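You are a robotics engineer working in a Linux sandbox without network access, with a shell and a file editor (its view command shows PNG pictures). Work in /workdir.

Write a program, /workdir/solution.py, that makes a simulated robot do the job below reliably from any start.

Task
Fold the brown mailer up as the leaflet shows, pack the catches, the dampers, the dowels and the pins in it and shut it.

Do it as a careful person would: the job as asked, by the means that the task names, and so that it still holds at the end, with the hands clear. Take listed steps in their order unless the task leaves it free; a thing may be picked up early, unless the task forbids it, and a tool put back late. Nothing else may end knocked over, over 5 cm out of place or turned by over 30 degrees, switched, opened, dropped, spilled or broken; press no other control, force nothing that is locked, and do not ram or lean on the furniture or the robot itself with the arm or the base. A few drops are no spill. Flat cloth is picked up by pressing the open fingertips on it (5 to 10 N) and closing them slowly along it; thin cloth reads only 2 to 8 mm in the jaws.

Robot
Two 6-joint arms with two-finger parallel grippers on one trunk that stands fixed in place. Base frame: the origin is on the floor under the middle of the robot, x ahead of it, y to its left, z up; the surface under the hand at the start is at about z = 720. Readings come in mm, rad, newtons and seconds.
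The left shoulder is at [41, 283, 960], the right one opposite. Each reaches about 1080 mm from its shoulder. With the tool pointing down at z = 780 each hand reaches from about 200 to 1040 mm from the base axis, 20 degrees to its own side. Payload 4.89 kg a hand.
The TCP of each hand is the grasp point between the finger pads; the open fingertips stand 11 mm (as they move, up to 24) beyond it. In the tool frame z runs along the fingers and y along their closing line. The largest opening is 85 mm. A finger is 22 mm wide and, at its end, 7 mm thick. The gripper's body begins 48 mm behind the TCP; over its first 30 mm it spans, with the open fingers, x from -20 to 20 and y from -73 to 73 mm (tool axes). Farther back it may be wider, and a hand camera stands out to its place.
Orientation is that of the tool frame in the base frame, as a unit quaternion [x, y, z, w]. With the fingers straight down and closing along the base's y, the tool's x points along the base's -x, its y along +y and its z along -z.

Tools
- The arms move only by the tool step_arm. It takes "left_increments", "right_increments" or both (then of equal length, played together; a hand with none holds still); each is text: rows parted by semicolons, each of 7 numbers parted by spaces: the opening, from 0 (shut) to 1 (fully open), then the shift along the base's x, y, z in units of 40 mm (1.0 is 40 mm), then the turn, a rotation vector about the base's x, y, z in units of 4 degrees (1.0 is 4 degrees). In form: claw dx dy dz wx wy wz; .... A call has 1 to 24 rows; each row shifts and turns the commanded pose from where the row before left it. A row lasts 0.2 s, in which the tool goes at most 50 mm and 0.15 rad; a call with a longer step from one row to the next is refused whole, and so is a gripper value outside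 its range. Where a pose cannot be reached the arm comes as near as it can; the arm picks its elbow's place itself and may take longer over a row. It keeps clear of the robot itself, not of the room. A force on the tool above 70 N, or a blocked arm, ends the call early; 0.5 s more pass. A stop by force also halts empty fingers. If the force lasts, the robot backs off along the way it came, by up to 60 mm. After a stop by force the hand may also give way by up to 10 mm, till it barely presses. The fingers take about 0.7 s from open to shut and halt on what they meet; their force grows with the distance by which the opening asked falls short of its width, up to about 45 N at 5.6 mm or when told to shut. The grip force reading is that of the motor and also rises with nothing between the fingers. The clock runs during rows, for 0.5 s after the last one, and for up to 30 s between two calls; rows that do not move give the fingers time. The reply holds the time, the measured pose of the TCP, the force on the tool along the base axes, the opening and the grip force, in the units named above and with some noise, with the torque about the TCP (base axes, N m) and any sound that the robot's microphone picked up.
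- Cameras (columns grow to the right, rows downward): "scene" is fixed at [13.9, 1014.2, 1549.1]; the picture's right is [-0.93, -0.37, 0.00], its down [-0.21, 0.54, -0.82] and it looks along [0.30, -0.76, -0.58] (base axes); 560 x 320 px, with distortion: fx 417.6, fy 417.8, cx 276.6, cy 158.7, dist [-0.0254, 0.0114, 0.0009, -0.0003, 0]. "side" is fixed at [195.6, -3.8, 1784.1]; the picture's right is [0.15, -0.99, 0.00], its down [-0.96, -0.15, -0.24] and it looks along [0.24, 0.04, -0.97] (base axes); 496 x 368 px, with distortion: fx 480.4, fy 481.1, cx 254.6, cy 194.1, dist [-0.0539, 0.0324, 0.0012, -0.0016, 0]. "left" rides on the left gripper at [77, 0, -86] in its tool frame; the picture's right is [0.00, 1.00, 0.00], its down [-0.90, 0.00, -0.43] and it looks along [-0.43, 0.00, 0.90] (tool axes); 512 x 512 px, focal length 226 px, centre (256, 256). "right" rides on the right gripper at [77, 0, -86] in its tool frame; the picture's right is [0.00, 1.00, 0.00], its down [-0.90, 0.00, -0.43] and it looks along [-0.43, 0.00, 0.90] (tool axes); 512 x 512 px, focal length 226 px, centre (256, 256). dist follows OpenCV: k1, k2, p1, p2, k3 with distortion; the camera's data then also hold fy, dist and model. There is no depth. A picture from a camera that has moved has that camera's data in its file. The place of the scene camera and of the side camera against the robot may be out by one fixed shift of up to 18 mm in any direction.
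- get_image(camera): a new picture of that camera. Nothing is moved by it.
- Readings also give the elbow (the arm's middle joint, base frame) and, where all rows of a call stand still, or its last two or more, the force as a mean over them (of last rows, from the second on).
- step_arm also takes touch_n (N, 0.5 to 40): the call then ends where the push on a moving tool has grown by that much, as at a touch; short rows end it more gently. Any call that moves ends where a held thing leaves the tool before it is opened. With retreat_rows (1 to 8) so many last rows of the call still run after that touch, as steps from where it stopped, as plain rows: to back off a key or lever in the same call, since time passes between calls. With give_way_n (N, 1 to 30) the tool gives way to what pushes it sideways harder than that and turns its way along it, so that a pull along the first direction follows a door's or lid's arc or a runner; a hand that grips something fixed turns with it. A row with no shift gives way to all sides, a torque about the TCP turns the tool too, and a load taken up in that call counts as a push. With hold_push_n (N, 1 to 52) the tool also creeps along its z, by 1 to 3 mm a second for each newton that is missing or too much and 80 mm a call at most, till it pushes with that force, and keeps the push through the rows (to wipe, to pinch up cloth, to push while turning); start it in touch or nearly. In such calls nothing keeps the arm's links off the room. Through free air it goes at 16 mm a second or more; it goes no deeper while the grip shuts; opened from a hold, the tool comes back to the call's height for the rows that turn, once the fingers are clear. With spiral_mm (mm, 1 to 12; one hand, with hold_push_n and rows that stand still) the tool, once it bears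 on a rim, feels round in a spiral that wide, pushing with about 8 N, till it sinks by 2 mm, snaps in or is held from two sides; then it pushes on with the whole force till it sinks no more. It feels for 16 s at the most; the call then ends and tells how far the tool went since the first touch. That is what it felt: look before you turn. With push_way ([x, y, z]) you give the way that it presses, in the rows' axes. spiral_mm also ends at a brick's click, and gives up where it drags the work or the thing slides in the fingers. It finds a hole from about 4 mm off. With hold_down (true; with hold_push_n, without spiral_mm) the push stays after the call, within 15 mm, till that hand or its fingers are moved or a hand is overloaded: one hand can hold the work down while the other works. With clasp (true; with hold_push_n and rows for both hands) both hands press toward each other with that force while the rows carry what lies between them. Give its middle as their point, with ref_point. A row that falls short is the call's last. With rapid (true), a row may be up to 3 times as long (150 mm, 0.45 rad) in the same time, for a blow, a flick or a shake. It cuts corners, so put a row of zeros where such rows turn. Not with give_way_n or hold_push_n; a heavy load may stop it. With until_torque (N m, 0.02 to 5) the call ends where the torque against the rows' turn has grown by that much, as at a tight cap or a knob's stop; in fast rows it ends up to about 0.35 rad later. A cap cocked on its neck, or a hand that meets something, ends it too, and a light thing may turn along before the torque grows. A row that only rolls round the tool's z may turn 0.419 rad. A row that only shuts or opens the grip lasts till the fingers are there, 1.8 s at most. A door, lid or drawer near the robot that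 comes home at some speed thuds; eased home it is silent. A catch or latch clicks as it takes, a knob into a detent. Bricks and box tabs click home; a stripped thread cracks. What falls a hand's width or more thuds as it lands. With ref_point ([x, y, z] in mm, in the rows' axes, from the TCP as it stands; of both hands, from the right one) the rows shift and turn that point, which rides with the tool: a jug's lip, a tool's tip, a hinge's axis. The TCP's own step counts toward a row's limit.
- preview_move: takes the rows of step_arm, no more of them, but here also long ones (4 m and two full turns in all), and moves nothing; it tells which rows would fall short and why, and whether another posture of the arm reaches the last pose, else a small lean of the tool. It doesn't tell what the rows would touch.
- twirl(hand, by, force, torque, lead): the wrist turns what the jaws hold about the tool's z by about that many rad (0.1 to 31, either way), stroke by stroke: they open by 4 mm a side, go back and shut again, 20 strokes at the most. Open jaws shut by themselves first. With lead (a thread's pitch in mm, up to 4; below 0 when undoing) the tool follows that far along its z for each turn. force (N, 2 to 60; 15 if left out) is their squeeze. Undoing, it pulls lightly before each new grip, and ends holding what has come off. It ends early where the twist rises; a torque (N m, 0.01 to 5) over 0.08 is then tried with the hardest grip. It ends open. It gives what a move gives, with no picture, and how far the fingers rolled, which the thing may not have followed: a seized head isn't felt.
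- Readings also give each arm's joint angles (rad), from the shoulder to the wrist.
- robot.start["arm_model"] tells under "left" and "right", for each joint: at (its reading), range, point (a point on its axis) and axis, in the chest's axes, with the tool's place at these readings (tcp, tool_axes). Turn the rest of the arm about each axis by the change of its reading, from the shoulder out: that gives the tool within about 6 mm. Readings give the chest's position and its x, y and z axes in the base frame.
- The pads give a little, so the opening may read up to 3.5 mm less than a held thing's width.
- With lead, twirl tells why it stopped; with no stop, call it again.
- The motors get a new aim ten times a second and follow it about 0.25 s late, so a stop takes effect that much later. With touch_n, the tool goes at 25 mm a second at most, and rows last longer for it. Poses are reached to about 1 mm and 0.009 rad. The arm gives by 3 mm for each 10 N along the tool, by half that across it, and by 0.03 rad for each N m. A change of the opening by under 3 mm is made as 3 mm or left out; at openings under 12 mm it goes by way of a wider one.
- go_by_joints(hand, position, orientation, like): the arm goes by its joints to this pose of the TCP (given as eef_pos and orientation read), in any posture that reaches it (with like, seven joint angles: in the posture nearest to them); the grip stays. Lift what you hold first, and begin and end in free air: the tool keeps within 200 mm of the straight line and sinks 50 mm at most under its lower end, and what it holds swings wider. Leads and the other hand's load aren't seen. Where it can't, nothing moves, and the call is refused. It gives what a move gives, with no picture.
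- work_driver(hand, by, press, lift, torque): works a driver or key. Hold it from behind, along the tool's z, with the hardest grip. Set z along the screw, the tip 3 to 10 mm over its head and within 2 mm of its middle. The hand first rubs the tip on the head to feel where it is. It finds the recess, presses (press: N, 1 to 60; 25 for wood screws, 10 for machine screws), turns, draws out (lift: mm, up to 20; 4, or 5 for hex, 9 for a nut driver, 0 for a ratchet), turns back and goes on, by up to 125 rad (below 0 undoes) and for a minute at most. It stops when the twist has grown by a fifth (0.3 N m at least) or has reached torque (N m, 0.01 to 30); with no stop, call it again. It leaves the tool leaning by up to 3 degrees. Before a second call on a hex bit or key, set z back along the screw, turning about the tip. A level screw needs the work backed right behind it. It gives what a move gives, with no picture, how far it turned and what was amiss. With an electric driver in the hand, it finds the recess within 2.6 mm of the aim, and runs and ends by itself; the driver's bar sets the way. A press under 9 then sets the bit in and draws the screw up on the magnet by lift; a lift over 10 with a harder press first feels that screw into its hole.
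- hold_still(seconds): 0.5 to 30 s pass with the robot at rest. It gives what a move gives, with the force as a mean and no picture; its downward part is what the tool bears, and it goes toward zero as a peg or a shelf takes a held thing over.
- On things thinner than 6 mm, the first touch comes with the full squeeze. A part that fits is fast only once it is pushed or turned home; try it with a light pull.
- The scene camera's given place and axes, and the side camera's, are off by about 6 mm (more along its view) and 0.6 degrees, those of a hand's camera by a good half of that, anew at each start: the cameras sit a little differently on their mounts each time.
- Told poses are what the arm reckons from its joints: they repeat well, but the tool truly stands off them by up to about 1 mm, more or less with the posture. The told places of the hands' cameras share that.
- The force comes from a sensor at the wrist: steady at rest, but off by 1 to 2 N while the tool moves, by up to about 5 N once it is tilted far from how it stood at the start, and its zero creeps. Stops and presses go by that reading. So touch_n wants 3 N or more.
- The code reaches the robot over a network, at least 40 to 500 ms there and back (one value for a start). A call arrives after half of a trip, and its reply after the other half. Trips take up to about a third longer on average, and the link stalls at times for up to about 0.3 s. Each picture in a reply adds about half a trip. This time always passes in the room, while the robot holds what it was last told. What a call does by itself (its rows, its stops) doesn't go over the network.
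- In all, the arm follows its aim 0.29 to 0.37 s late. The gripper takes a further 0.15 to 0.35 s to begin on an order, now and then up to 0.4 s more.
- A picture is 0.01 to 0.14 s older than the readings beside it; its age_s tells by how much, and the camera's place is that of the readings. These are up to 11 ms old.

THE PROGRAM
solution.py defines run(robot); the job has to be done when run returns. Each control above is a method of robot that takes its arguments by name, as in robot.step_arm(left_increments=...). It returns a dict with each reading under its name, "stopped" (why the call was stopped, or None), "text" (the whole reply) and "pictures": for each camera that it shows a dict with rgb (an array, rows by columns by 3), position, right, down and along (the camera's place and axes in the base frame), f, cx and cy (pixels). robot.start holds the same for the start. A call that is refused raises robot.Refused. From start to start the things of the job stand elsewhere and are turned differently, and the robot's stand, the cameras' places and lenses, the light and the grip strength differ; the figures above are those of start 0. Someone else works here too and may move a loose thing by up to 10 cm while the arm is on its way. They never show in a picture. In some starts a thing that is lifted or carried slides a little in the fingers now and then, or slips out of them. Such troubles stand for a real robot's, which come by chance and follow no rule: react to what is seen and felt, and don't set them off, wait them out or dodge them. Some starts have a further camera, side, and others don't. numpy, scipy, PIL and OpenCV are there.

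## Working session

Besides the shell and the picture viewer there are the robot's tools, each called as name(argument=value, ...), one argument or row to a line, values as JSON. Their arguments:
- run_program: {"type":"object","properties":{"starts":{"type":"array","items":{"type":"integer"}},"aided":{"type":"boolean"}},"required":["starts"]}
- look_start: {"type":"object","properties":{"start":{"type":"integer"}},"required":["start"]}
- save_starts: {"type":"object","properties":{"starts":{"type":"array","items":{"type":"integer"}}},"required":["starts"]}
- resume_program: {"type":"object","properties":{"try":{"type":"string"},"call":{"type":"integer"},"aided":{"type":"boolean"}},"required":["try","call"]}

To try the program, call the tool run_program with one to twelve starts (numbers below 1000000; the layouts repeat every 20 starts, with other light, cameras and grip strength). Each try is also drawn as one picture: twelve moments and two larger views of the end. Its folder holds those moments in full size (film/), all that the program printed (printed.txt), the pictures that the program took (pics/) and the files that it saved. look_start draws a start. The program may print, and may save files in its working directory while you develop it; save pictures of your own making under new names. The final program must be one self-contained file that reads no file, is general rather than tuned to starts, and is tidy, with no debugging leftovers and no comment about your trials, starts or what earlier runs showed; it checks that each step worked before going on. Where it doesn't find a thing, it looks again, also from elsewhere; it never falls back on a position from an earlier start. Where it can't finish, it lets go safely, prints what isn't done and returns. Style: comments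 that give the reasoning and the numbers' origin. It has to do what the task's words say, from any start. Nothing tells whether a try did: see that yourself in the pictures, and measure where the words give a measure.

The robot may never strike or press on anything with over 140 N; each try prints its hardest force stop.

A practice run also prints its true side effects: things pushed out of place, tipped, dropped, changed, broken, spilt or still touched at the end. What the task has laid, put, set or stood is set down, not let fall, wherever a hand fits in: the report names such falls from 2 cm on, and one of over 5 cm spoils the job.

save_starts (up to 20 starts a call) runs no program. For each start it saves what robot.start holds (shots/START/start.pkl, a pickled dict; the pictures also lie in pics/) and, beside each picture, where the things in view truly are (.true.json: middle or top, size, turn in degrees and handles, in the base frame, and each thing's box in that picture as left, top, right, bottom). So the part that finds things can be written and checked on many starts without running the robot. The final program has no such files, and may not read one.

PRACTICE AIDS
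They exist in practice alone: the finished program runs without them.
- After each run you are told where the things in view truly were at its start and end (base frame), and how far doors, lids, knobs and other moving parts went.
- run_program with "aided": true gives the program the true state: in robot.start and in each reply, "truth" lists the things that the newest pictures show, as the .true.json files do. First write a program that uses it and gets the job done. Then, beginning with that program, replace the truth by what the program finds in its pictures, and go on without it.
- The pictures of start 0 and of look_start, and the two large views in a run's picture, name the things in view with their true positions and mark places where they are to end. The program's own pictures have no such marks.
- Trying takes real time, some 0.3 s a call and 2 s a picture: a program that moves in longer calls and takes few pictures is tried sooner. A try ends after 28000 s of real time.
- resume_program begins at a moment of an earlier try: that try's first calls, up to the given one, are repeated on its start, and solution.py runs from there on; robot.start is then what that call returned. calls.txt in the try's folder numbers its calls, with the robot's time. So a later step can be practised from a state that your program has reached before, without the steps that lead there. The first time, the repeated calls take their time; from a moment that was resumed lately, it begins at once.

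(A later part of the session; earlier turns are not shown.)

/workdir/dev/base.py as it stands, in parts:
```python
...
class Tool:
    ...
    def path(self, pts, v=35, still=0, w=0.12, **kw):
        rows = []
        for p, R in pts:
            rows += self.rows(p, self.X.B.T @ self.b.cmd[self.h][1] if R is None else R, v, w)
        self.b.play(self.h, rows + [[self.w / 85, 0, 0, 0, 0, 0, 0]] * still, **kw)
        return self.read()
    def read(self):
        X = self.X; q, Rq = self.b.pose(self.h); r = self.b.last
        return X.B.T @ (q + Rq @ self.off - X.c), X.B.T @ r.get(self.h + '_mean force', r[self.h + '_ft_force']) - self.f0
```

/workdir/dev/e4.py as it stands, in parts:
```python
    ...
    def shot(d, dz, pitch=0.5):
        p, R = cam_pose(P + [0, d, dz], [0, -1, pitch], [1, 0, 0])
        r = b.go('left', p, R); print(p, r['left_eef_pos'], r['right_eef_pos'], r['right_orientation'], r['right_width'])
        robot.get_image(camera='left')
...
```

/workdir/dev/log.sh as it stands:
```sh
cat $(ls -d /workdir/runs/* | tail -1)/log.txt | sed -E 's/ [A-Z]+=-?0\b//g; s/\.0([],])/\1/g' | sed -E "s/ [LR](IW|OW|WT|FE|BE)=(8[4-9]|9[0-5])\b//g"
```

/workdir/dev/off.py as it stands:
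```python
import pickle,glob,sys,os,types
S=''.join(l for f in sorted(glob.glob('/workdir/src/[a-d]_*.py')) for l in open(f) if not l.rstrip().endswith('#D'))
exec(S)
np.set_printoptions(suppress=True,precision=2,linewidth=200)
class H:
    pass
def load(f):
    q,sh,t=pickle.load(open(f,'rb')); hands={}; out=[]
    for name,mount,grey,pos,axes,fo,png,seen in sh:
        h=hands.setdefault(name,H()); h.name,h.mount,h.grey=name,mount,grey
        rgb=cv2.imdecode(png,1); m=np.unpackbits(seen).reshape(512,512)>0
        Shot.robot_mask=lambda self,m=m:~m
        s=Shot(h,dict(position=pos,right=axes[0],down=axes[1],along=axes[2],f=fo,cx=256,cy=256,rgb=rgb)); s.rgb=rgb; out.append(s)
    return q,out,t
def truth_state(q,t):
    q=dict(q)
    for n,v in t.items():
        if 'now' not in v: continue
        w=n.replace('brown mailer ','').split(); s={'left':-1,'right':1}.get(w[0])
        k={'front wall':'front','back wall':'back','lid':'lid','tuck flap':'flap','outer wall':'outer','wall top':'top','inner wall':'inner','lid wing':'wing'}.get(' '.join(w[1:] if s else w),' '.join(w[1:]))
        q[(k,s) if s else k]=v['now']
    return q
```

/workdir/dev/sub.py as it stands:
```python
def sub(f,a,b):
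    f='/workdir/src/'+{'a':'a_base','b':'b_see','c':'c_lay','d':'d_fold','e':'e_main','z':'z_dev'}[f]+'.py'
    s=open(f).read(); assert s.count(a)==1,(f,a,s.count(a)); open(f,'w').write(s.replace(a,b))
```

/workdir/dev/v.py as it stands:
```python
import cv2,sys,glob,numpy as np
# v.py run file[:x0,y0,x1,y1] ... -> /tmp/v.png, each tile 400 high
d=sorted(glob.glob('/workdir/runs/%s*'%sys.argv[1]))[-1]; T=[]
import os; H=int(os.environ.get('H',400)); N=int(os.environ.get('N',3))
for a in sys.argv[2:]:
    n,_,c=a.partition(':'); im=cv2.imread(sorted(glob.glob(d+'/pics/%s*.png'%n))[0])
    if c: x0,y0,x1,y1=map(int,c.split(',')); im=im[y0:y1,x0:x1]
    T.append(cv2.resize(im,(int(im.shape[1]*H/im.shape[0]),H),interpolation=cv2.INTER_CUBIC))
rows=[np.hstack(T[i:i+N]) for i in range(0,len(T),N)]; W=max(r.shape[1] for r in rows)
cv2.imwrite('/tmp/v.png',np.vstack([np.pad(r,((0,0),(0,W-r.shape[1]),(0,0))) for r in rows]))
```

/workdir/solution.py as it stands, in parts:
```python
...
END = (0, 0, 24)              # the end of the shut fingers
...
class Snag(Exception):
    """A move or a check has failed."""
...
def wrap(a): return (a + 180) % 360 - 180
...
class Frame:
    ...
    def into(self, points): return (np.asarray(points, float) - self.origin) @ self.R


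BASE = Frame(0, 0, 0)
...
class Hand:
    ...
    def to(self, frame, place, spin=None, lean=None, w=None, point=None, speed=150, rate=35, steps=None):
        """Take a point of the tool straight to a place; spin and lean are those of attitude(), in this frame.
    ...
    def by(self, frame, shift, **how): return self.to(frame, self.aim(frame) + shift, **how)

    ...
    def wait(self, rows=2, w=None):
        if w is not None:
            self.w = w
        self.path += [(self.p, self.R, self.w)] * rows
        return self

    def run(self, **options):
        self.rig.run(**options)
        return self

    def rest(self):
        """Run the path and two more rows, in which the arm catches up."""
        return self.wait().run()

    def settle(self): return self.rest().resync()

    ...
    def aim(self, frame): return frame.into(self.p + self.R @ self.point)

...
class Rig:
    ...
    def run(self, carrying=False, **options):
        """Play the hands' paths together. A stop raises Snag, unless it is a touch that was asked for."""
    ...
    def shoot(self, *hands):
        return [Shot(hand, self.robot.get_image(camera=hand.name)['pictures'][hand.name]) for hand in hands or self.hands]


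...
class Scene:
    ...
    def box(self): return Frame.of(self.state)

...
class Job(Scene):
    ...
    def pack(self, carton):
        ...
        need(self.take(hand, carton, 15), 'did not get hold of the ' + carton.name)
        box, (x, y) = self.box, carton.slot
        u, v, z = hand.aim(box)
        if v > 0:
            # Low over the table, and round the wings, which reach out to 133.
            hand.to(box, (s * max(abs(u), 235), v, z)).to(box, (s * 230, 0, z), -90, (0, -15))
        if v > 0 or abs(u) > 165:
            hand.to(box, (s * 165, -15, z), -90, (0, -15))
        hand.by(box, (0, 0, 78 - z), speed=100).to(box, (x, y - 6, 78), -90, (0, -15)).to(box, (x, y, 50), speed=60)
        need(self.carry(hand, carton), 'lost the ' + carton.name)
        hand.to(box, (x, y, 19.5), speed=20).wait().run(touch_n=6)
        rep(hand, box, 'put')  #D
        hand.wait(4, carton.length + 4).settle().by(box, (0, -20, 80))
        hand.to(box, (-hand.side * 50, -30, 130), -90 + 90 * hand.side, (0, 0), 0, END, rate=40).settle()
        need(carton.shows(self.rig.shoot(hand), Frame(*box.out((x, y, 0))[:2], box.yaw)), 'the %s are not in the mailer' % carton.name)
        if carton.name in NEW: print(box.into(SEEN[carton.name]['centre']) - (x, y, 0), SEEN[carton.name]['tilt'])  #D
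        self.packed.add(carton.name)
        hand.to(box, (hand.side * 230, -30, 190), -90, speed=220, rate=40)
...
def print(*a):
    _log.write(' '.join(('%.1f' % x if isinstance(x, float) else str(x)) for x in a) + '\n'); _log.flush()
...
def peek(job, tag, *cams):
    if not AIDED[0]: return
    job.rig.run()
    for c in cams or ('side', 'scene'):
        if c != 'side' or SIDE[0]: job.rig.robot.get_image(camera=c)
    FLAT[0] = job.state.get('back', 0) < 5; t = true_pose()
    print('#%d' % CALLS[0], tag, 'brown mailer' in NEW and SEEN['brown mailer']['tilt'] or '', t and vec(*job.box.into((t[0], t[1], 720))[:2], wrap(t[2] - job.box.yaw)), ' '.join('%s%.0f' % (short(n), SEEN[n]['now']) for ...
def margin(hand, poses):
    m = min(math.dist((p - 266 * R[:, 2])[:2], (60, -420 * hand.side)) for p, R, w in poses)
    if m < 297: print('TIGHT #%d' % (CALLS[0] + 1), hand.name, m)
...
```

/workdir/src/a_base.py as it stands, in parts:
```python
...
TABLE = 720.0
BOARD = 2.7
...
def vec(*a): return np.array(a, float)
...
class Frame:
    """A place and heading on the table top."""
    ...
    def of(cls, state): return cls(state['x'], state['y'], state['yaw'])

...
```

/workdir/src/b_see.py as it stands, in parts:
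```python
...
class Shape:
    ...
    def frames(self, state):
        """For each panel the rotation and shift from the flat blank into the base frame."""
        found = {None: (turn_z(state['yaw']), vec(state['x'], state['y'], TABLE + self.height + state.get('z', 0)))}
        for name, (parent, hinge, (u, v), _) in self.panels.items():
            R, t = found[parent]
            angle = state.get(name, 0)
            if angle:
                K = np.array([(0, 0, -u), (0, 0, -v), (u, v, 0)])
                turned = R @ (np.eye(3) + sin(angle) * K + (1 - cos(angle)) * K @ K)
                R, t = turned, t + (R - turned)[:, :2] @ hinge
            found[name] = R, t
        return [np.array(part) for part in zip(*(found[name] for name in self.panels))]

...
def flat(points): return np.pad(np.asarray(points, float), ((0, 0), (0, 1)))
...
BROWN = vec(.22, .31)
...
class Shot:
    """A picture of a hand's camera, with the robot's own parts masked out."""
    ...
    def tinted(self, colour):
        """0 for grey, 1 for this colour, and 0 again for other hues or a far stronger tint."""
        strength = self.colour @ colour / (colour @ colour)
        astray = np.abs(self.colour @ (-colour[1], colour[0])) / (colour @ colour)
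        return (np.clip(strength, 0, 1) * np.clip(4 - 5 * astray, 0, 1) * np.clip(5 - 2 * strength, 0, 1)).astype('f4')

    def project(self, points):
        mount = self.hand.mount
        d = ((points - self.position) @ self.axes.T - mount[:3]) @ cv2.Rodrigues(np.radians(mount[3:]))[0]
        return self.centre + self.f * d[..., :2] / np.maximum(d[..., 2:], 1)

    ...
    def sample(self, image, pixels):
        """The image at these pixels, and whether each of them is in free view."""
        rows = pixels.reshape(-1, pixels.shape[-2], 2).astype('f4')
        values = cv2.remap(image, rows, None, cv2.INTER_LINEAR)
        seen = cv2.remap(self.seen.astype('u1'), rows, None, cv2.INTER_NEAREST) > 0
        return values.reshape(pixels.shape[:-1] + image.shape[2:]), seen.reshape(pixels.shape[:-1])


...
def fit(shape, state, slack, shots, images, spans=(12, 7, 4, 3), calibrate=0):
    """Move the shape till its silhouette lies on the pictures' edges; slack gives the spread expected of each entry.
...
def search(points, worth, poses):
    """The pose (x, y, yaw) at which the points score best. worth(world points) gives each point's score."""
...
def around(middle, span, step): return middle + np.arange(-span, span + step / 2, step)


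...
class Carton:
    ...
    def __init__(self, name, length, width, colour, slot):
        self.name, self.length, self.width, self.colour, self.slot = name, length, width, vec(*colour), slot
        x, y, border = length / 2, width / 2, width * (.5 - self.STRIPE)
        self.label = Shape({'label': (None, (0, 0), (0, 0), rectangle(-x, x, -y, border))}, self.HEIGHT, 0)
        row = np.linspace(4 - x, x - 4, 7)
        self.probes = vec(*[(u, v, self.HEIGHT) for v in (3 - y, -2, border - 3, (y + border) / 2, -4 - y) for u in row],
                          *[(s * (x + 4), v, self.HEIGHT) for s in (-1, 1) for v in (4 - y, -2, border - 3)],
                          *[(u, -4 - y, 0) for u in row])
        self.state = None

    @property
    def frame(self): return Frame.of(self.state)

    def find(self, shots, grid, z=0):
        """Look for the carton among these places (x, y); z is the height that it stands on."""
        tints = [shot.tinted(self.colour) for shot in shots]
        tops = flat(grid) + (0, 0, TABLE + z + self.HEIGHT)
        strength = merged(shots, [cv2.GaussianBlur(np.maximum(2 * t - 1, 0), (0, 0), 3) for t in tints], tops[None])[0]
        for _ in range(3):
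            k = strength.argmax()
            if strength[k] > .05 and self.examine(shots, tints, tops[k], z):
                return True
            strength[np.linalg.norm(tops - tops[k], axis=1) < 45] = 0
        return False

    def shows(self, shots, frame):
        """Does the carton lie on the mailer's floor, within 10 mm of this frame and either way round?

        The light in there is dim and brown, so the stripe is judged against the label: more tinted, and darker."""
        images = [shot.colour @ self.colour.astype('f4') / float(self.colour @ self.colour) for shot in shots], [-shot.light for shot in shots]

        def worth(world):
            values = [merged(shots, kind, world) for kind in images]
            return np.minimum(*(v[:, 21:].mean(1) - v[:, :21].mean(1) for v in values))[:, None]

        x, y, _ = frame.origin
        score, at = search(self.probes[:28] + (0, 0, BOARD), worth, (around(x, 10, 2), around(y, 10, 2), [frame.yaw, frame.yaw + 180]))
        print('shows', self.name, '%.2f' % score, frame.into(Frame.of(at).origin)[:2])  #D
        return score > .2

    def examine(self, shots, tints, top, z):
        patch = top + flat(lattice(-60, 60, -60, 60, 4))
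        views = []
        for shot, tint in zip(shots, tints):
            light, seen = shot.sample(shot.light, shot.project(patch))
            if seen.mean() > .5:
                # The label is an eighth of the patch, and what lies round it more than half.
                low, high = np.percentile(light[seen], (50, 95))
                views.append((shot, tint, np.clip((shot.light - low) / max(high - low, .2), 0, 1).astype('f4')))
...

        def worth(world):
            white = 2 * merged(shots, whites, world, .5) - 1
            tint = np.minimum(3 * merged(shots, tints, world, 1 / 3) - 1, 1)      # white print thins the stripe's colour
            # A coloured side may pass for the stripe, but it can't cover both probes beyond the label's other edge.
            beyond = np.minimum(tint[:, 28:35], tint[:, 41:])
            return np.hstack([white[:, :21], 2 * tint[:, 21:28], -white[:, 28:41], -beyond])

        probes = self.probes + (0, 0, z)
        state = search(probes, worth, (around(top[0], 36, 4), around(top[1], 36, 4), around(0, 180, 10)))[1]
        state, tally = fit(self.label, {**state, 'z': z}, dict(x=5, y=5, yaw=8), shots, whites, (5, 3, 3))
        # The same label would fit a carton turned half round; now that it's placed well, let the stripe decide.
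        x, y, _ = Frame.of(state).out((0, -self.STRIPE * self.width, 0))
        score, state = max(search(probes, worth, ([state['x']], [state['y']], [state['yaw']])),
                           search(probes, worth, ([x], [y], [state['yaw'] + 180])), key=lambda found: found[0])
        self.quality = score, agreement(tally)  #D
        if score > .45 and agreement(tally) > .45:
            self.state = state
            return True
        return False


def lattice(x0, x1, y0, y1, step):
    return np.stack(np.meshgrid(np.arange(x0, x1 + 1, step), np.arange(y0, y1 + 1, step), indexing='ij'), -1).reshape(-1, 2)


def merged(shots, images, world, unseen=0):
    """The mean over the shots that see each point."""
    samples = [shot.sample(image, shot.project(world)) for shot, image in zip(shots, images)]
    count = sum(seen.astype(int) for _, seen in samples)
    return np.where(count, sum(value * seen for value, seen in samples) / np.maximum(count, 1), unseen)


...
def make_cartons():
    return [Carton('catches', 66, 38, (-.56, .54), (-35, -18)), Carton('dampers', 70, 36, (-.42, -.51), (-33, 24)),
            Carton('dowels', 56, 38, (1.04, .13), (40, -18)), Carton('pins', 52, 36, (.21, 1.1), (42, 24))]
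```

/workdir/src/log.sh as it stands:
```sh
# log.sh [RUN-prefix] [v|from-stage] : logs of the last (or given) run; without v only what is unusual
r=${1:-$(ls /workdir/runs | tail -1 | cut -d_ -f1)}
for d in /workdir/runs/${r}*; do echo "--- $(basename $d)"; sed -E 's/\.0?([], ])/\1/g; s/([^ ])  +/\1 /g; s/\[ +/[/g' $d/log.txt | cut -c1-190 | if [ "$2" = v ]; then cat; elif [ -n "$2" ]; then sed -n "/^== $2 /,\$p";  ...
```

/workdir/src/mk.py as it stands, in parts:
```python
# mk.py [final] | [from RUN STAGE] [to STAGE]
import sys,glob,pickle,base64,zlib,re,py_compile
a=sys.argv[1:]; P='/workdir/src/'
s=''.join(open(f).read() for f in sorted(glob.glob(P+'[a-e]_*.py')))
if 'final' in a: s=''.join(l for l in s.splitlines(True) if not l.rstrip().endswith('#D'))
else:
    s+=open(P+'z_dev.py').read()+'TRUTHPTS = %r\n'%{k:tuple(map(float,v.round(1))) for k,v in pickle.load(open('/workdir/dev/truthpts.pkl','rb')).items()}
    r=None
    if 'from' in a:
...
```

resume_program(
  try="064_start50",
  call=132,
  aided=true,
)

```text
start 50: the program ran to its end; ended at 511 s after 68 calls; force stops 0; side effects: wr box front is still touched; picture: runs/065_start50/film.png
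truly, at the start (base frame, mm): brown mailer middle [555.0, 110.0, 721.0], turned -120.0 degrees; catches middle [816.0, 227.0, 729.0], turned 131.0 degrees; brown mailer inside top [558.0, 108.0, 723.0], turned -120.0 degrees; dampers middle [476.0, 379.0, 729.0], turned 97.0 degrees; dowels middle [687.0, -183.0, 729.0], turned 16.0 degrees; pins middle [575.0, -169.0, 729.0], turned 33.0 degrees; brown mailer left front ear middle [545.0, 253.0, 721.0], turned to -0.0 degrees (shut 90.0, open 0.0); brown mailer left inner wall middle [649.0, 272.0, 721.0], turned to 0.0 degrees (shut 90.0, open 0.0); brown mailer left wall top middle [633.0, 246.0, 721.0], turned to 0.0 degrees (shut 90.0, open 0.0); brown mailer left outer wall middle [618.0, 219.0, 721.0], turned to -0.0 degrees (shut 90.0, open 0.0); brown mailer right lid wing middle [641.0, -64.0, 721.0], turned to 0.0 degrees (shut 90.0, open 0.0); brown mailer front wall middle [484.0, 151.0, 721.0], turned to 0.0 degrees (shut 90.0, open 0.0); brown mailer right back ear middle [564.0, -33.0, 721.0], turned to 0.0 degrees (shut 90.0, open 0.0); brown mailer right inner wall middle [461.0, -52.0, 721.0], turned to 0.0 degrees (shut 90.0, open 0.0); brown mailer right wall top middle [476.0, -26.0, 721.0], turned to 0.0 degrees (shut 90.0, open 0.0); brown mailer right outer wall middle [491.0, 1.0, 721.0], turned to -0.0 degrees (shut 90.0, open 0.0)
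truly, at the end (base frame, mm): brown mailer middle [497.0, -4.0, 722.0], turned -92.0 degrees; catches middle [816.0, 227.0, 729.0], turned 131.0 degrees; brown mailer inside top [501.0, -4.0, 723.0], turned -92.0 degrees; dampers middle [475.0, 414.0, 729.0], turned 90.0 degrees; dowels middle [719.0, -225.0, 729.0], turned 90.0 degrees; pins middle [598.0, -326.0, 729.0], turned 90.0 degrees; brown mailer front wall middle [443.0, -3.0, 749.0], turned to 90.0 degrees (shut 90.0, open 0.0); brown mailer right front ear middle [464.0, -98.0, 748.0], turned to 89.5 degrees (shut 90.0, open 0.0); brown mailer right inner wall middle [495.0, -96.0, 750.0], turned to 90.3 degrees (shut 90.0, open 0.0); brown mailer right wall top middle [495.0, -99.0, 777.0], turned to 89.0 degrees (shut 90.0, open 0.0); brown mailer right outer wall middle [495.0, -103.0, 749.0], turned to 89.5 degrees (shut 90.0, open 0.0); brown mailer right back ear middle [525.0, -100.0, 748.0], turned to 89.5 degrees (shut 90.0, open 0.0); brown mailer back wall middle [552.0, -6.0, 749.0], turned to 89.4 degrees (shut 90.0, open 0.0); brown mailer lid middle [552.0, -6.0, 829.0], turned to 0.7 degrees (shut 90.0, open 0.0); brown mailer left front ear middle [470.0, 92.0, 748.0], turned to 89.5 degrees (shut 90.0, open 0.0); brown mailer right lid wing middle [549.0, -113.0, 830.0], turned to 0.1 degrees (shut 90.0, open 0.0)
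truly, parts that move: brown mailer left front ear turns from 90 (shut) to 0 (open) degrees: -0 at the start, -0.2 to 166.5 on the way, 89.5 at the end; brown mailer left inner wall turns from 90 (shut) to 0 (open) degrees: 0 at the start, 0 to 107.7 on the way, 91.2 at the end; brown mailer left wall top turns from 90 (shut) to 0 (open) degrees: 0 at the start, 0 to 99.4 on the way, 88.1 at the end; brown mailer left outer wall turns from 90 (shut) to 0 (open) degrees: -0 at the start, -0.3 to 90.5 on the way, 89.5 at the end; brown mailer right lid wing turns from 90 (shut) to 0 (open) degrees: 0 at the start, 0 to 0.1 on the way, 0.1 at the end; brown mailer front wall turns from 90 (shut) to 0 (open) degrees: 0 at the start, -0.5 to 93.6 on the way, 90 at the end; brown mailer right back ear turns from 90 (shut) to 0 (open) degrees: 0 at the start, -0.1 to 164.8 on the way, 89.5 at the end; brown mailer right inner wall turns from 90 (shut) to 0 (open) degrees: 0 at the start, 0 to 110.1 on the way, 90.3 at the end
```

```bash
cd /workdir; sh src/log.sh 065 v | cut -c1-150
```

```text
--- 065_start50
== 7 locking the right side at call 133
sag 57.4
  l lid [0.6 0.6 5 ] F [2 0 6] 3.2
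#142 look [495.9 -4.2 -90.7] ag 0.97 [-1.8 -0.1 -0.7] Fr66 Ba89 Lfe87 Lbe85 Lo41 Rfe90 Rbe87 Ro43 | BW88 LBE86 LFE87
#150 deeper [1.5 0.2 0.5] FW87 RBE90 RFE90 RIW20 ROW90 RWT99
  r [0.6 -0.6 2.5] F [4 -5 6] 62.1
  r clamp [0.8 -0.2 1.4] F [4 -2 6] 9.2
#155 clamp [0.2 6.1 0.2] FW82 RIW110 RWT70 TF-2
  l front wall [0.1 1.2 0.8] F [-1 2 -3] 4.3
NOTE #162 ['heard: click, click']
  r top [-0.7 -0 7.6] F [-1 -3 21] 0.0
#165 top [-0.5 0.2 -0 ] FW90 LOW40 RIW90 RWT89
  r top [-1.2 0.4 9.8] F [-0 -4 23] 0.0
#170 top [-0.5 0.2 -0 ] 
#172 look [496 -3.2 -91 ] ag 0.95 [-0.4 -0.1 -0.2] 
== 8 locking the left side at call 172
#177 look [496.2 -3.6 -91.2] ag 0.94 [-0.1 0 -0.5] 
  r front wall [-0.1 0.7 0.6] F [1 0 2] 2.7
  l deeper [0.1 0.2 1.3] F [-0 -1 1] 35.1
  l clamp [0.4 -0.1 1.5] F [-0 -0 1] 9.7
#187 clamp [0.8 0.9 -0.1] LBE90 LFE90 LIW108 LOW90 LWT72
NOTE #190 ['heard: click, click']
  l top [0.7 0.4 7.8] F [2 -4 21] 0.0
#193 top [0.5 0.9 -0.1] LIW91 LWT88
  l top [0.7 0 10.3] F [0 -4 24] 0.0
#198 top [0.7 0.8 -0.2] 
#200 look [496.2 -3.2 -92.3] ag 0.90 [-1.2 -0.9 -1 ] 
== 9 packing the catches at call 200
```

```bash
cd /workdir; python3 - <<'E'
exec(open('/workdir/dev/sub.py').read())
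sub('d','''.to(box, (x, y - 6, 78), -90, (0, -15)).to(box, (x, y, 50), speed=60)
''','''.to(box, (x, y - 6, 78), -90, (0, -15), speed=235).to(box, (x, y, 50), speed=60)
        if fault(self, hand, carton): return  #D
''')
sub('z','''def margin(''','''FAULT = {}; SKIP = [False]
def fault(job, hand, carton):
    if carton.name not in FAULT: return
    xf = FAULT.pop(carton.name); box = job.box
    k = next(i for i, (p, R, w) in enumerate(hand.path) if abs(box.into(p + R @ hand.point)[0]) < 170 and box.into(p + R @ hand.point)[2] > 77)
    del hand.path[k + 1:]; hand.p, hand.R, _ = hand.path[k]; s = math.copysign(1, hand.aim(box)[0]); x, y = carton.slot
    hand.to(box, (s * xf, -15 + (y + 9) * (165 - xf) / (165 - abs(x)), 78), speed=100).rest()
    hand.wait(3, min(85, carton.length + 12)).settle().by(BASE, (0, 0, 70)).run()
    if not SKIP[0]: raise Snag('lost (injected)')
    hand.to(box, (-hand.side * 50, -30, 150), -90 + 90 * hand.side, (0, 0), 0, END, rate=40).settle()
    job.rig.shoot(hand); peek(job, 'drop')
    t = SEEN[carton.name]; print('DROP', carton.name, xf, carton.name in NEW, box.into(t['centre']), t['tilt'], wrap(t['yaw'] - box.yaw))
    hand.to(box, (hand.side * 230, -30, 190), -90, speed=220, rate=40)
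    return True
def margin(''')
E
python3 src/mk.py from 064_start41 9 to 13; echo "FAULT.update(catches=105, dampers=80, dowels=85, pins=115); SKIP[0]=True" >> solution.py
```

```text
resume 064_start41 call 157
```

resume_program(
  try="064_start41",
  call=157,
  aided=true,
)

```text
start 41: the program ran to its end; ended at 601 s after 67 calls; force stops 0; side effects: wr catches was dropped, not set down; wr dampers was dropped, not set down; catches was let fall 6 cm into its place; dampers was let fall 7 cm into its place; dowels was let fall 5 cm into its place; pins was let fall 4 cm into its place; picture: runs/066_start41/film.png
truly, at the start (base frame, mm): brown mailer middle [507.0, -3.0, 721.0], turned -88.0 degrees; catches middle [620.0, 397.0, 729.0], turned 134.0 degrees; brown mailer inside top [511.0, -3.0, 723.0], turned -88.0 degrees; dampers middle [739.0, 194.0, 729.0], turned -147.0 degrees; dowels middle [759.0, -211.0, 729.0], turned 106.0 degrees; pins middle [666.0, -372.0, 729.0], turned 55.0 degrees; brown mailer right inner wall middle [512.0, -190.0, 721.0], turned to 0.0 degrees (shut 90.0, open 0.0); brown mailer right back ear middle [591.0, -119.0, 721.0], turned to 0.0 degrees (shut 90.0, open 0.0); brown mailer right wall top middle [512.0, -159.0, 721.0], turned to 0.0 degrees (shut 90.0, open 0.0); brown mailer right lid wing middle [672.0, -105.0, 721.0], turned to 0.0 degrees (shut 90.0, open 0.0); mailer leaflet middle [919.0, 98.0, 853.0], turned -84.0 degrees; brown mailer left lid wing middle [666.0, 109.0, 721.0], turned to 0.0 degrees (shut 90.0, open 0.0); brown mailer right outer wall middle [511.0, -129.0, 721.0], turned to -0.0 degrees (shut 90.0, open 0.0); brown mailer left back ear middle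 [584.0, 118.0, 721.0], turned to 0.0 degrees (shut 90.0, open 0.0); brown mailer right front ear middle [430.0, -123.0, 721.0], turned to -0.0 degrees (shut 90.0, open 0.0); brown mailer left inner wall middle [501.0, 184.0, 721.0], turned to 0.0 degrees (shut 90.0, open 0.0)
truly, at the end (base frame, mm): brown mailer middle [492.0, 5.0, 721.0], turned -91.0 degrees; catches middle [474.0, 159.0, 729.0], turned -91.0 degrees; brown mailer inside top [496.0, 5.0, 723.0], turned -91.0 degrees; dampers middle [498.0, 14.0, 732.0], turned 89.0 degrees; dowels middle [471.0, -72.0, 751.0], turned 157.0 degrees; pins middle [440.0, -114.0, 738.0], turned 172.0 degrees; brown mailer tuck flap middle [547.0, 5.0, 905.0], turned to -1.1 degrees (shut 90.0, open 0.0); brown mailer lid middle [546.0, 5.0, 829.0], turned to 0.4 degrees (shut 90.0, open 0.0); brown mailer left lid wing middle [547.0, 112.0, 830.0], turned to 0.2 degrees (shut 90.0, open 0.0); brown mailer left wall top middle [493.0, 100.0, 776.0], turned to 92.4 degrees (shut 90.0, open 0.0); brown mailer left front ear middle [462.0, 100.0, 748.0], turned to 89.5 degrees (shut 90.0, open 0.0); brown mailer left inner wall middle [493.0, 96.0, 749.0], turned to 86.9 degrees (shut 90.0, open 0.0); brown mailer front wall middle [438.0, 6.0, 749.0], turned to 90.0 degrees (shut 90.0, open 0.0); brown mailer left outer wall middle [493.0, 104.0, 749.0], turned to 89.5 degrees (shut 90.0, open 0.0); brown mailer back wall middle [546.0, 5.0, 749.0], turned to 89.4 degrees (shut 90.0, open 0.0); brown mailer right wall top middle [491.0, -90.0, 777.0], turned to 87.6 degrees (shut 90.0, open 0.0)
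truly, parts that move: brown mailer right inner wall turns from 90 (shut) to 0 (open) degrees: 0 at the start, 0 to 109.5 on the way, 91.6 at the end; brown mailer right back ear turns from 90 (shut) to 0 (open) degrees: 0 at the start, 0 to 157.5 on the way, 89.5 at the end; brown mailer right wall top turns from 90 (shut) to 0 (open) degrees: 0 at the start, 0 to 98.1 on the way, 87.6 at the end; brown mailer right lid wing turns from 90 (shut) to 0 (open) degrees: 0 at the start, 0 to 0.1 on the way, 0.1 at the end; brown mailer left lid wing turns from 90 (shut) to 0 (open) degrees: 0 at the start, 0 to 0.2 on the way, 0.2 at the end; brown mailer right outer wall turns from 90 (shut) to 0 (open) degrees: -0 at the start, -0.1 to 90.5 on the way, 89.5 at the end; brown mailer left back ear turns from 90 (shut) to 0 (open) degrees: 0 at the start, 0 to 161.2 on the way, 89.5 at the end; brown mailer right front ear turns from 90 (shut) to 0 (open) degrees: -0 at the start, -0.3 to 162.7 on the way, 89.5 at the end
```

```bash
cd /workdir; grep -E "DROP|drop" runs/066*/log.txt; rm -f /tmp/v.png; python3 - <<'E'
import cv2,glob,re,numpy as np,json
d=glob.glob('runs/066*')[0]; T=[]
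for f in sorted(glob.glob(d+'/pics/*t.json')):
    j=json.load(open(f))
    if abs(j['position'][1])<60 and j['position'][2]>960: T.append(cv2.imread(f[:-5]+'.png')[0:400,86:426]); print(f)
cv2.imwrite('/tmp/v.png',np.hstack(T[-4:]))
E
```

```text
#178 drop  [-1.   0.9  0.1] 
DROP catches 105 True [-154.5  -18.8    9. ] 180 -0.4
#194 drop  [-1.1  0.8  0.1] 
DROP dampers 80 True [-9.9  6.7 12. ] 180 179.6
#209 drop  [-0.   0.4 -0.2] LFE90
DROP dowels 85 True [ 77.2 -20.3  31. ] 90 -2.8
#224 drop  [-0.4  0.4 -0.2] 
DROP pins 115 True [118.9 -51.1  18. ] 90 -97.8
runs/066_start41/pics/214_left.json
runs/066_start41/pics/232_left.json
runs/066_start41/pics/248_right.json
runs/066_start41/pics/264_right.json
```

View /tmp/v.png

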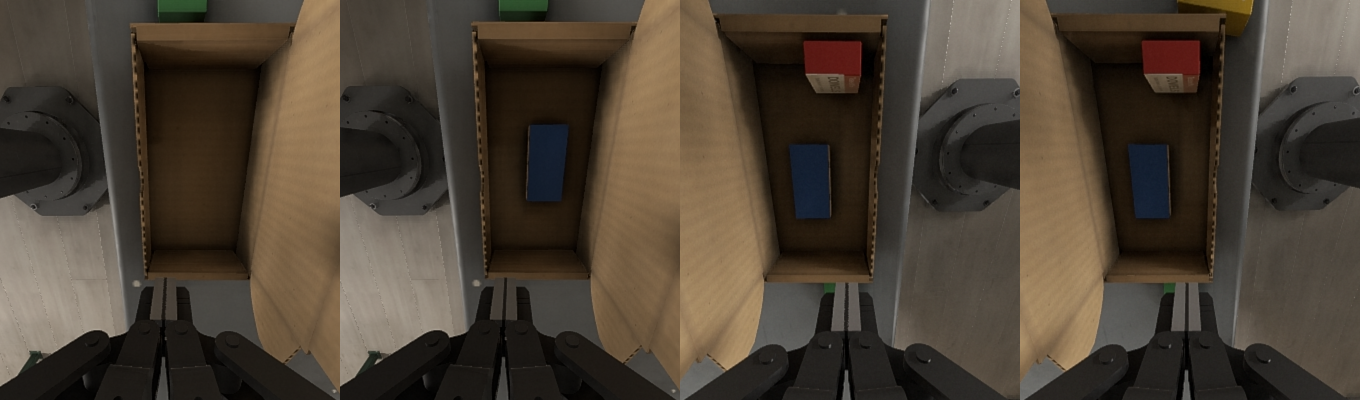

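```bash
cd /workdir; rm -f /tmp/v.png; ls runs/066*/pics/*.png | tail -12 | tr '\n' ' '; H=330 N=4 python3 dev/v.py 066 264_right:230,0,400,130 $(ls runs/066*/pics/*scene.png | tail -1 | xargs basename | cut -d. -f1):150,60,420,260 $(ls runs/066*/pics/*side.png | tail -1 | xargs basename | cut -d. -f1):140,60,400,260
```

```text
runs/066_start41/pics/233_side.png runs/066_start41/pics/234_scene.png runs/066_start41/pics/236_right.png runs/066_start41/pics/238_left.png runs/066_start41/pics/248_right.png runs/066_start41/pics/249_side.png runs/066_start41/pics/250_scene.png runs/066_start41/pics/253_right.png runs/066_start41/pics/255_left.png runs/066_start41/pics/264_right.png runs/066_start41/pics/265_side.png runs/066_start41/pics/266_scene.png 
```

View /tmp/v.png

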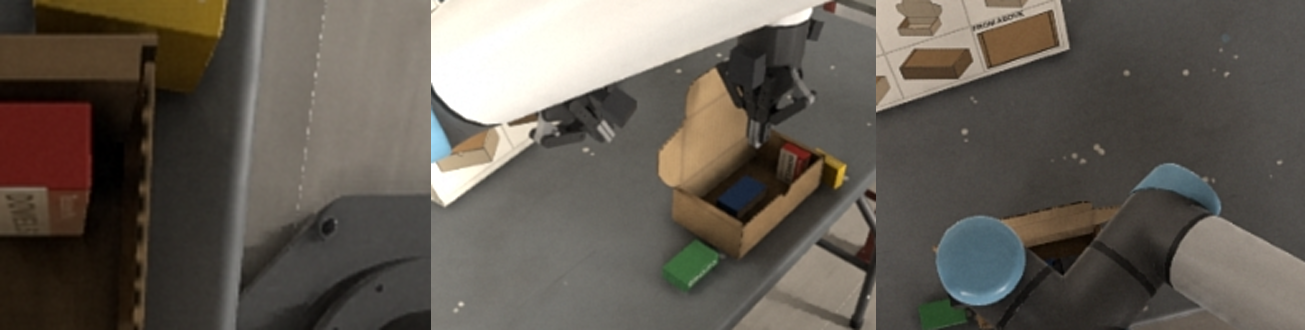

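```bash
cd /workdir; cat > dev/inbox.py <<'E'
exec(open('/workdir/dev/off.py').read())
import json,re
def inbox(run):
    """shots taken above the tray, with the box frame and the number of cartons in it"""
    out=[]
    for d in sorted(glob.glob('/workdir/runs/%s*'%run)):
        if not os.path.exists(d+'/cp_13.pkl'): continue
        n13,job,hands,_,_=pickle.load(open(d+'/cp_13.pkl','rb')); hs={}
        for _,v in hands: h=H(); h.name,h.mount,h.grey=v['name'],v['mount'],v['grey']; hs[h.name]=h
        box=Frame.of(job['state']); k=0
        for f in sorted(glob.glob(d+'/pics/*t.json'))[::-1]:
            j=json.load(open(f)); p=box.into(j['position'])
            if abs(abs(p[0])-27)<4 and abs(p[1]+30)<4 and 235<p[2]<265:
                Shot.robot_mask=lambda self:np.zeros((512,512),bool)
                rgb=cv2.imread(f[:-5]+'.png')[:,:,::-1]; s=Shot(hs[f.split('_')[-1][:-5]],dict(j,rgb=rgb)); s.rgb=rgb
                out.append((d.split('/')[-1],s,box,4-k)); k+=1
    return out
E
cat > dev/t_col.py <<'E'
exec(open('/workdir/dev/inbox.py').read())
A=inbox('064')+inbox('062')+inbox('061'); print(len(A))
im=np.full((600,600,3),255,'u1'); seen=set()
for d,s,box,n in A:
    if n!=4 and d in seen: continue
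    seen.add(d)
    w=box.out(flat(lattice(-100,100,-60,60,1))+(0,0,20.7)); px=s.project(w)
    c=s.sample(s.colour,px)[0]; rgb=s.sample(s.rgb.astype('f4'),px)[0]
    for (a,b),col in zip(c,rgb): cv2.circle(im,(int(200+a*200),int(400-b*200)),0,tuple(float(min(255,v*1.5)) for v in col[::-1]),-1)
for k in make_cartons(): cv2.circle(im,(int(200+k.colour[0]*200),int(400-k.colour[1]*200)),6,(0,0,0),2)
cv2.circle(im,(200,400),6,(0,0,255),2); cv2.circle(im,(244,338),6,(255,0,255),2)
cv2.imwrite('/tmp/v.png',im)
E
rm -f /tmp/v.png; python3 dev/t_col.py
```

```text
73
```

View /tmp/v.png

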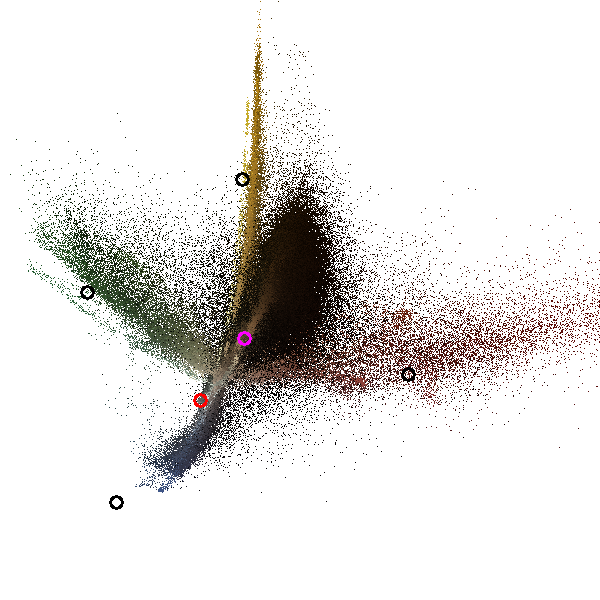

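```bash
cd /workdir; cp -r src dev/src_064; python3 - <<'E'
exec(open('/workdir/dev/sub.py').read())
s=open('src/b_see.py').read()
a=s.index('    def shows(self'); b=s.index('    def examine(')
s=s[:a]+'''    def find_by_colour(self, shots, grid, bases=(0,)):
        """Find it where the label won't do: in the mailer's dim light, or after a tumble. Seen from above, the size of
        its coloured patch tells which face is up. bases are the heights on which it may lie."""
        masks = [shot.hued(self.colour) for shot in shots]
        tops = flat(grid) + (0, 0, TABLE + self.HEIGHT)
        x, y, _ = tops[merged(shots, [cv2.GaussianBlur(mask, (0, 0), 6) for mask in masks], tops[None])[0].argmax()]
        inner = lattice(-3, 3, -1, 1, 1) / (3, 1)
        outer = vec(*[(u, v) for u in np.linspace(-.8, .8, 6) for v in (-1, 1)], *[(u, v) for u in (-1, 1) for v in np.linspace(-.8, .8, 4)])

        def worth(world):
            values = merged(shots, masks, world, .3)
            return values[:, :len(inner)].mean(1, keepdims=True) - values[:, len(inner):].mean(1, keepdims=True)

        def match(span, breadth, height, z):
            half = vec(span, breadth) / 2
            probes = flat(np.vstack([inner * (half - 2), outer * (half + 3)])) + (0, 0, z + height)
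            at = search(probes, worth, (around(x, 42, 3), around(y, 42, 3), range(0, 180, 10)))[1]
            return search(probes, worth, (around(at['x'], 4, 1), around(at['y'], 4, 1), around(at['yaw'], 8, 2)))

        stripe = self.length, self.STRIPE * self.width, self.HEIGHT
        tumbled = (self.length, self.width, self.HEIGHT), (self.length, self.HEIGHT, self.width), (self.width, self.HEIGHT, self.length)
        faces = [(*stripe, z) for z in bases] + [(*face, bases[0]) for face in tumbled]
        (score, state), face = max(((match(*face), face) for face in faces), key=lambda found: found[0][0])
        self.quality = score, 0; self.scores = vec(*[match(*face)[0] for face in faces])  #D
        if score < .35:
            return False
        self.span, _, self.height, self.base = face
        if face[:3] == stripe:
            # The carton's middle lies to that side of the stripe on which the bright label is.
            frame, shift = Frame.of(state), (1 - self.STRIPE) / 2 * self.width

            def light(side):
                points = frame.out(flat(inner * (20, 8) + (0, side * (shift + 5))) + (0, 0, self.top))
                return merged(shots, [shot.light for shot in shots], points).mean()

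            state['x'], state['y'], _ = frame.out((0, shift * max(-1, 1, key=light), 0))
        self.state = state
        return True

'''+s[b:]
open('src/b_see.py','w').write(s)
sub('b','''    def project(self, points):''','''    def hued(self, colour):
        """1 where the hue is clearly this colour's. Inside the mailer the board's own hue comes up to 62 degrees."""
        a, b = cv2.split(cv2.GaussianBlur(self.colour, (0, 0), .8))
        hue = np.degrees(np.arctan2(b, a))
        astray = np.abs(wrap(hue - math.degrees(math.atan2(colour[1], colour[0]))))
        vivid = np.hypot(a, b) > .35 * np.linalg.norm(colour)
        return cv2.GaussianBlur((vivid & (astray < np.minimum(30, np.abs(hue - 62)))).astype('f4'), (0, 0), 1)

    def project(self, points):''')
sub('b','''        self.state = None

    @property
    def frame(self): return Frame.of(self.state)

    def find(self, shots, grid, z=0):
        """Look for the carton among these places (x, y); z is the height that it stands on."""
        tints = [shot.tinted(self.colour) for shot in shots]
        tops = flat(grid) + (0, 0, TABLE + z + self.HEIGHT)''','''        # How it lies: its place, the length of the face that is up, its height, and the height on which it stands.
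        self.state, self.span, self.height, self.base = None, length, self.HEIGHT, 0

    @property
    def frame(self): return Frame.of(self.state)

    @property
    def top(self): return self.base + self.height

    def find(self, shots, grid):
        """Look for the carton among these places (x, y) of the table, by its label."""
        tints = [shot.tinted(self.colour) for shot in shots]
        tops = flat(grid) + (0, 0, TABLE + self.HEIGHT)''')
sub('b','self.examine(shots, tints, tops[k], z)','self.examine(shots, tints, tops[k])')
sub('b','def examine(self, shots, tints, top, z)','def examine(self, shots, tints, top)')
sub('b','''        probes = self.probes + (0, 0, z)
        state = search(probes, worth, (around(top[0], 36, 4), around(top[1], 36, 4), around(0, 180, 10)))[1]
        state, tally = fit(self.label, {**state, 'z': z}, dict''','''        probes = self.probes
        state = search(probes, worth, (around(top[0], 36, 4), around(top[1], 36, 4), around(0, 180, 10)))[1]
        state, tally = fit(self.label, state, dict''')
sub('b','''            self.state = state
            return True
        return False


def lattice''','''            self.state, self.span, self.height, self.base = state, self.length, self.HEIGHT, 0
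            return True
        return False


def lattice''')
sub('b',"TABLE + self.height + state.get('z', 0)","TABLE + self.height")
E
cat > dev/t_col.py <<'E'
exec(open('/workdir/dev/inbox.py').read().replace("exec(open('/workdir/dev/off.py').read())","exec(open('/workdir/dev/off.py').read().replace(\"if not l.rstrip().endswith('#D')\",\"if 'self.scores' in l or not l.rstrip().endswith('#D')\"))"))
import time
A=inbox('064')+inbox('062')+inbox('061')
R={}
for d,s,box,n in A:
    if n<1: continue
    for i,c in enumerate(make_cartons()):
        if i<n-1: continue
        t=time.time(); ok=c.find_by_colour([s],box.out(flat(lattice(-100,100,-50,50,4)))[:,:2],(BOARD,58))
        if i>=n: R.setdefault(c.name+' absent',[]).append(c.quality[0]); continue
        e=box.into(c.frame.origin)[:2]-c.slot if ok else vec(99,99); R.setdefault(c.name,[]).append(c.quality[0])
        if not ok or c.top>21 or np.abs(e).max()>6 or c.scores[0]-c.scores[1:].max()<.1: print(d,c.name,c.scores,e,ok and round((c.state['yaw']-box.yaw+90)%180-90),c.top)
for k,v in R.items(): print(k,np.percentile(v,(0,20,50,100)))
print(time.time()-t)
E
python3 dev/t_col.py
```

```text
064_start41 dampers [0.16 0.13 0.1  0.12 0.12] [99. 99.] False 18
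064_start45 dampers [0.12 0.12 0.1  0.12 0.12] [99. 99.] False 18
064_start46 dowels [0.77 0.79 0.39 0.67 0.66] [ 1.87 -1.14] 5 76
064_start46 dampers [0.13 0.12 0.08 0.09 0.1 ] [99. 99.] False 18
064_start49 dampers [0.12 0.12 0.12 0.12 0.12] [99. 99.] False 18
064_start58 dampers [0.34 0.2  0.14 0.14 0.2 ] [99. 99.] False 18
062_start22 dampers [0.22 0.14 0.1  0.14 0.14] [99. 99.] False 18
062_start24 dampers [0.29 0.18 0.14 0.14 0.19] [99. 99.] False 18
062_start26 dowels [0.82 0.73 0.39 0.66 0.69] [-0.18 -4.14] 1 20.7
062_start26 dampers [0.39 0.22 0.14 0.19 0.23] [ 9.23 -1.14] 1 20.7
062_start36 pins [0.24 0.27 0.22 0.22 0.21] [99. 99.] False 18
062_start36 dowels [0.12 0.12 0.05 0.12 0.12] [99. 99.] False 18
062_start36 dampers [0.12 0.12 0.12 0.12 0.12] [99. 99.] False 18
062_start37 dowels [0.82 0.74 0.33 0.64 0.58] [ 1.57 -2.86] 2 20.7
062_start37 dampers [0.3  0.16 0.14 0.14 0.19] [99. 99.] False 18
061_start24 dampers [0.42 0.25 0.14 0.23 0.24] [7.66 0.66] -2 20.7
061_start26 dampers [0.37 0.2  0.14 0.16 0.23] [ 9.32 -2.83] 1 20.7
061_start31 pins [0.91 0.81 0.33 0.65 0.6 ] [2.02 1.27] 0 20.7
061_start31 dowels [0.84 0.75 0.38 0.66 0.57] [ 1.9  -1.09] 0 20.7
061_start31 dampers [0.41 0.23 0.14 0.21 0.24] [29.49 27.3 ] 2 20.7
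061_start39 dampers [0.33 0.2  0.14 0.15 0.19] [99. 99.] False 18
pins [0.27 0.83 0.9  0.99]
dowels [0.12 0.82 0.89 0.97]
pins absent [0.11 0.2  0.24 0.33]
dampers [0.12 0.14 0.34 0.61]
dowels absent [0.07 0.12 0.12 0.3 ]
catches [0.77 0.79 0.81 0.91]
dampers absent [0.12 0.12 0.12 0.12]
0.687330961227417
```

```bash
cd /workdir; python3 - <<'E'
exec(open('/workdir/dev/sub.py').read())
sub('b','''    def hued(self, colour):
        """1 where the hue is clearly this colour's. Inside the mailer the board's own hue comes up to 62 degrees."""
        a, b = cv2.split(cv2.GaussianBlur(self.colour, (0, 0), .8))''','''    def hued(self, colour, cast):
        """1 where the hue is clearly this colour's, once the light's cast is taken off. The board's is 62 degrees at most."""
        a, b = cv2.split(cv2.GaussianBlur(self.colour, (0, 0), .8) - cast)''')
sub('b','grid, bases=(0,)):','grid, base=0):')
sub('b','bases are the heights on which it may lie."""','base is the height on which it lies."""')
sub('b','masks = [shot.hued(self.colour) for shot in shots]\n        tops = flat(grid) + (0, 0, TABLE + self.HEIGHT)','''masks = [shot.hued(self.colour, BROWN * (.5 if base == BOARD else 0)) for shot in shots]
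        tops = flat(grid) + (0, 0, TABLE + base + self.HEIGHT)''')
sub('b','def match(span, breadth, height, z):','def match(span, breadth, height):')
sub('b','(0, 0, z + height)','(0, 0, base + height)')
sub('b','''        tumbled = (self.length, self.width, self.HEIGHT), (self.length, self.HEIGHT, self.width), (self.width, self.HEIGHT, self.length)
        faces = [(*stripe, z) for z in bases] + [(*face, bases[0]) for face in tumbled]
''','''        faces = (stripe, (self.length, self.width, self.HEIGHT),
                 (self.length, self.HEIGHT, self.width), (self.width, self.HEIGHT, self.length))
''')
sub('b','''        self.span, _, self.height, self.base = face
        if face[:3] == stripe:''','''        (self.span, _, self.height), self.base = face, base
        if face is stripe:''')
E
sed -i 's/(BOARD,58)/BOARD/' dev/t_col.py; python3 dev/t_col.py
```

```text
062_start36 pins [0.19 0.18 0.16 0.22] [99. 99.] False 18
062_start36 dowels [0.12 0.05 0.12 0.12] [99. 99.] False 18
062_start36 dampers [0.12 0.12 0.12 0.12] [99. 99.] False 18
062_start37 dowels [0.66 0.34 0.66 0.6 ] [  1.09 -18.57] 2 40.7
061_start24 dowels [0.74 0.34 0.68 0.58] [ 0.4  -2.81] -2 20.7
pins [0.22 0.88 0.94 0.99]
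dowels [0.12 0.74 0.8  0.89]
pins absent [0.08 0.11 0.18 0.33]
dampers [0.12 0.55 0.67 0.87]
dowels absent [0.06 0.12 0.12 0.2 ]
catches [0.73 0.77 0.8  0.91]
dampers absent [0.12 0.12 0.12 0.68]
0.38692283630371094
```

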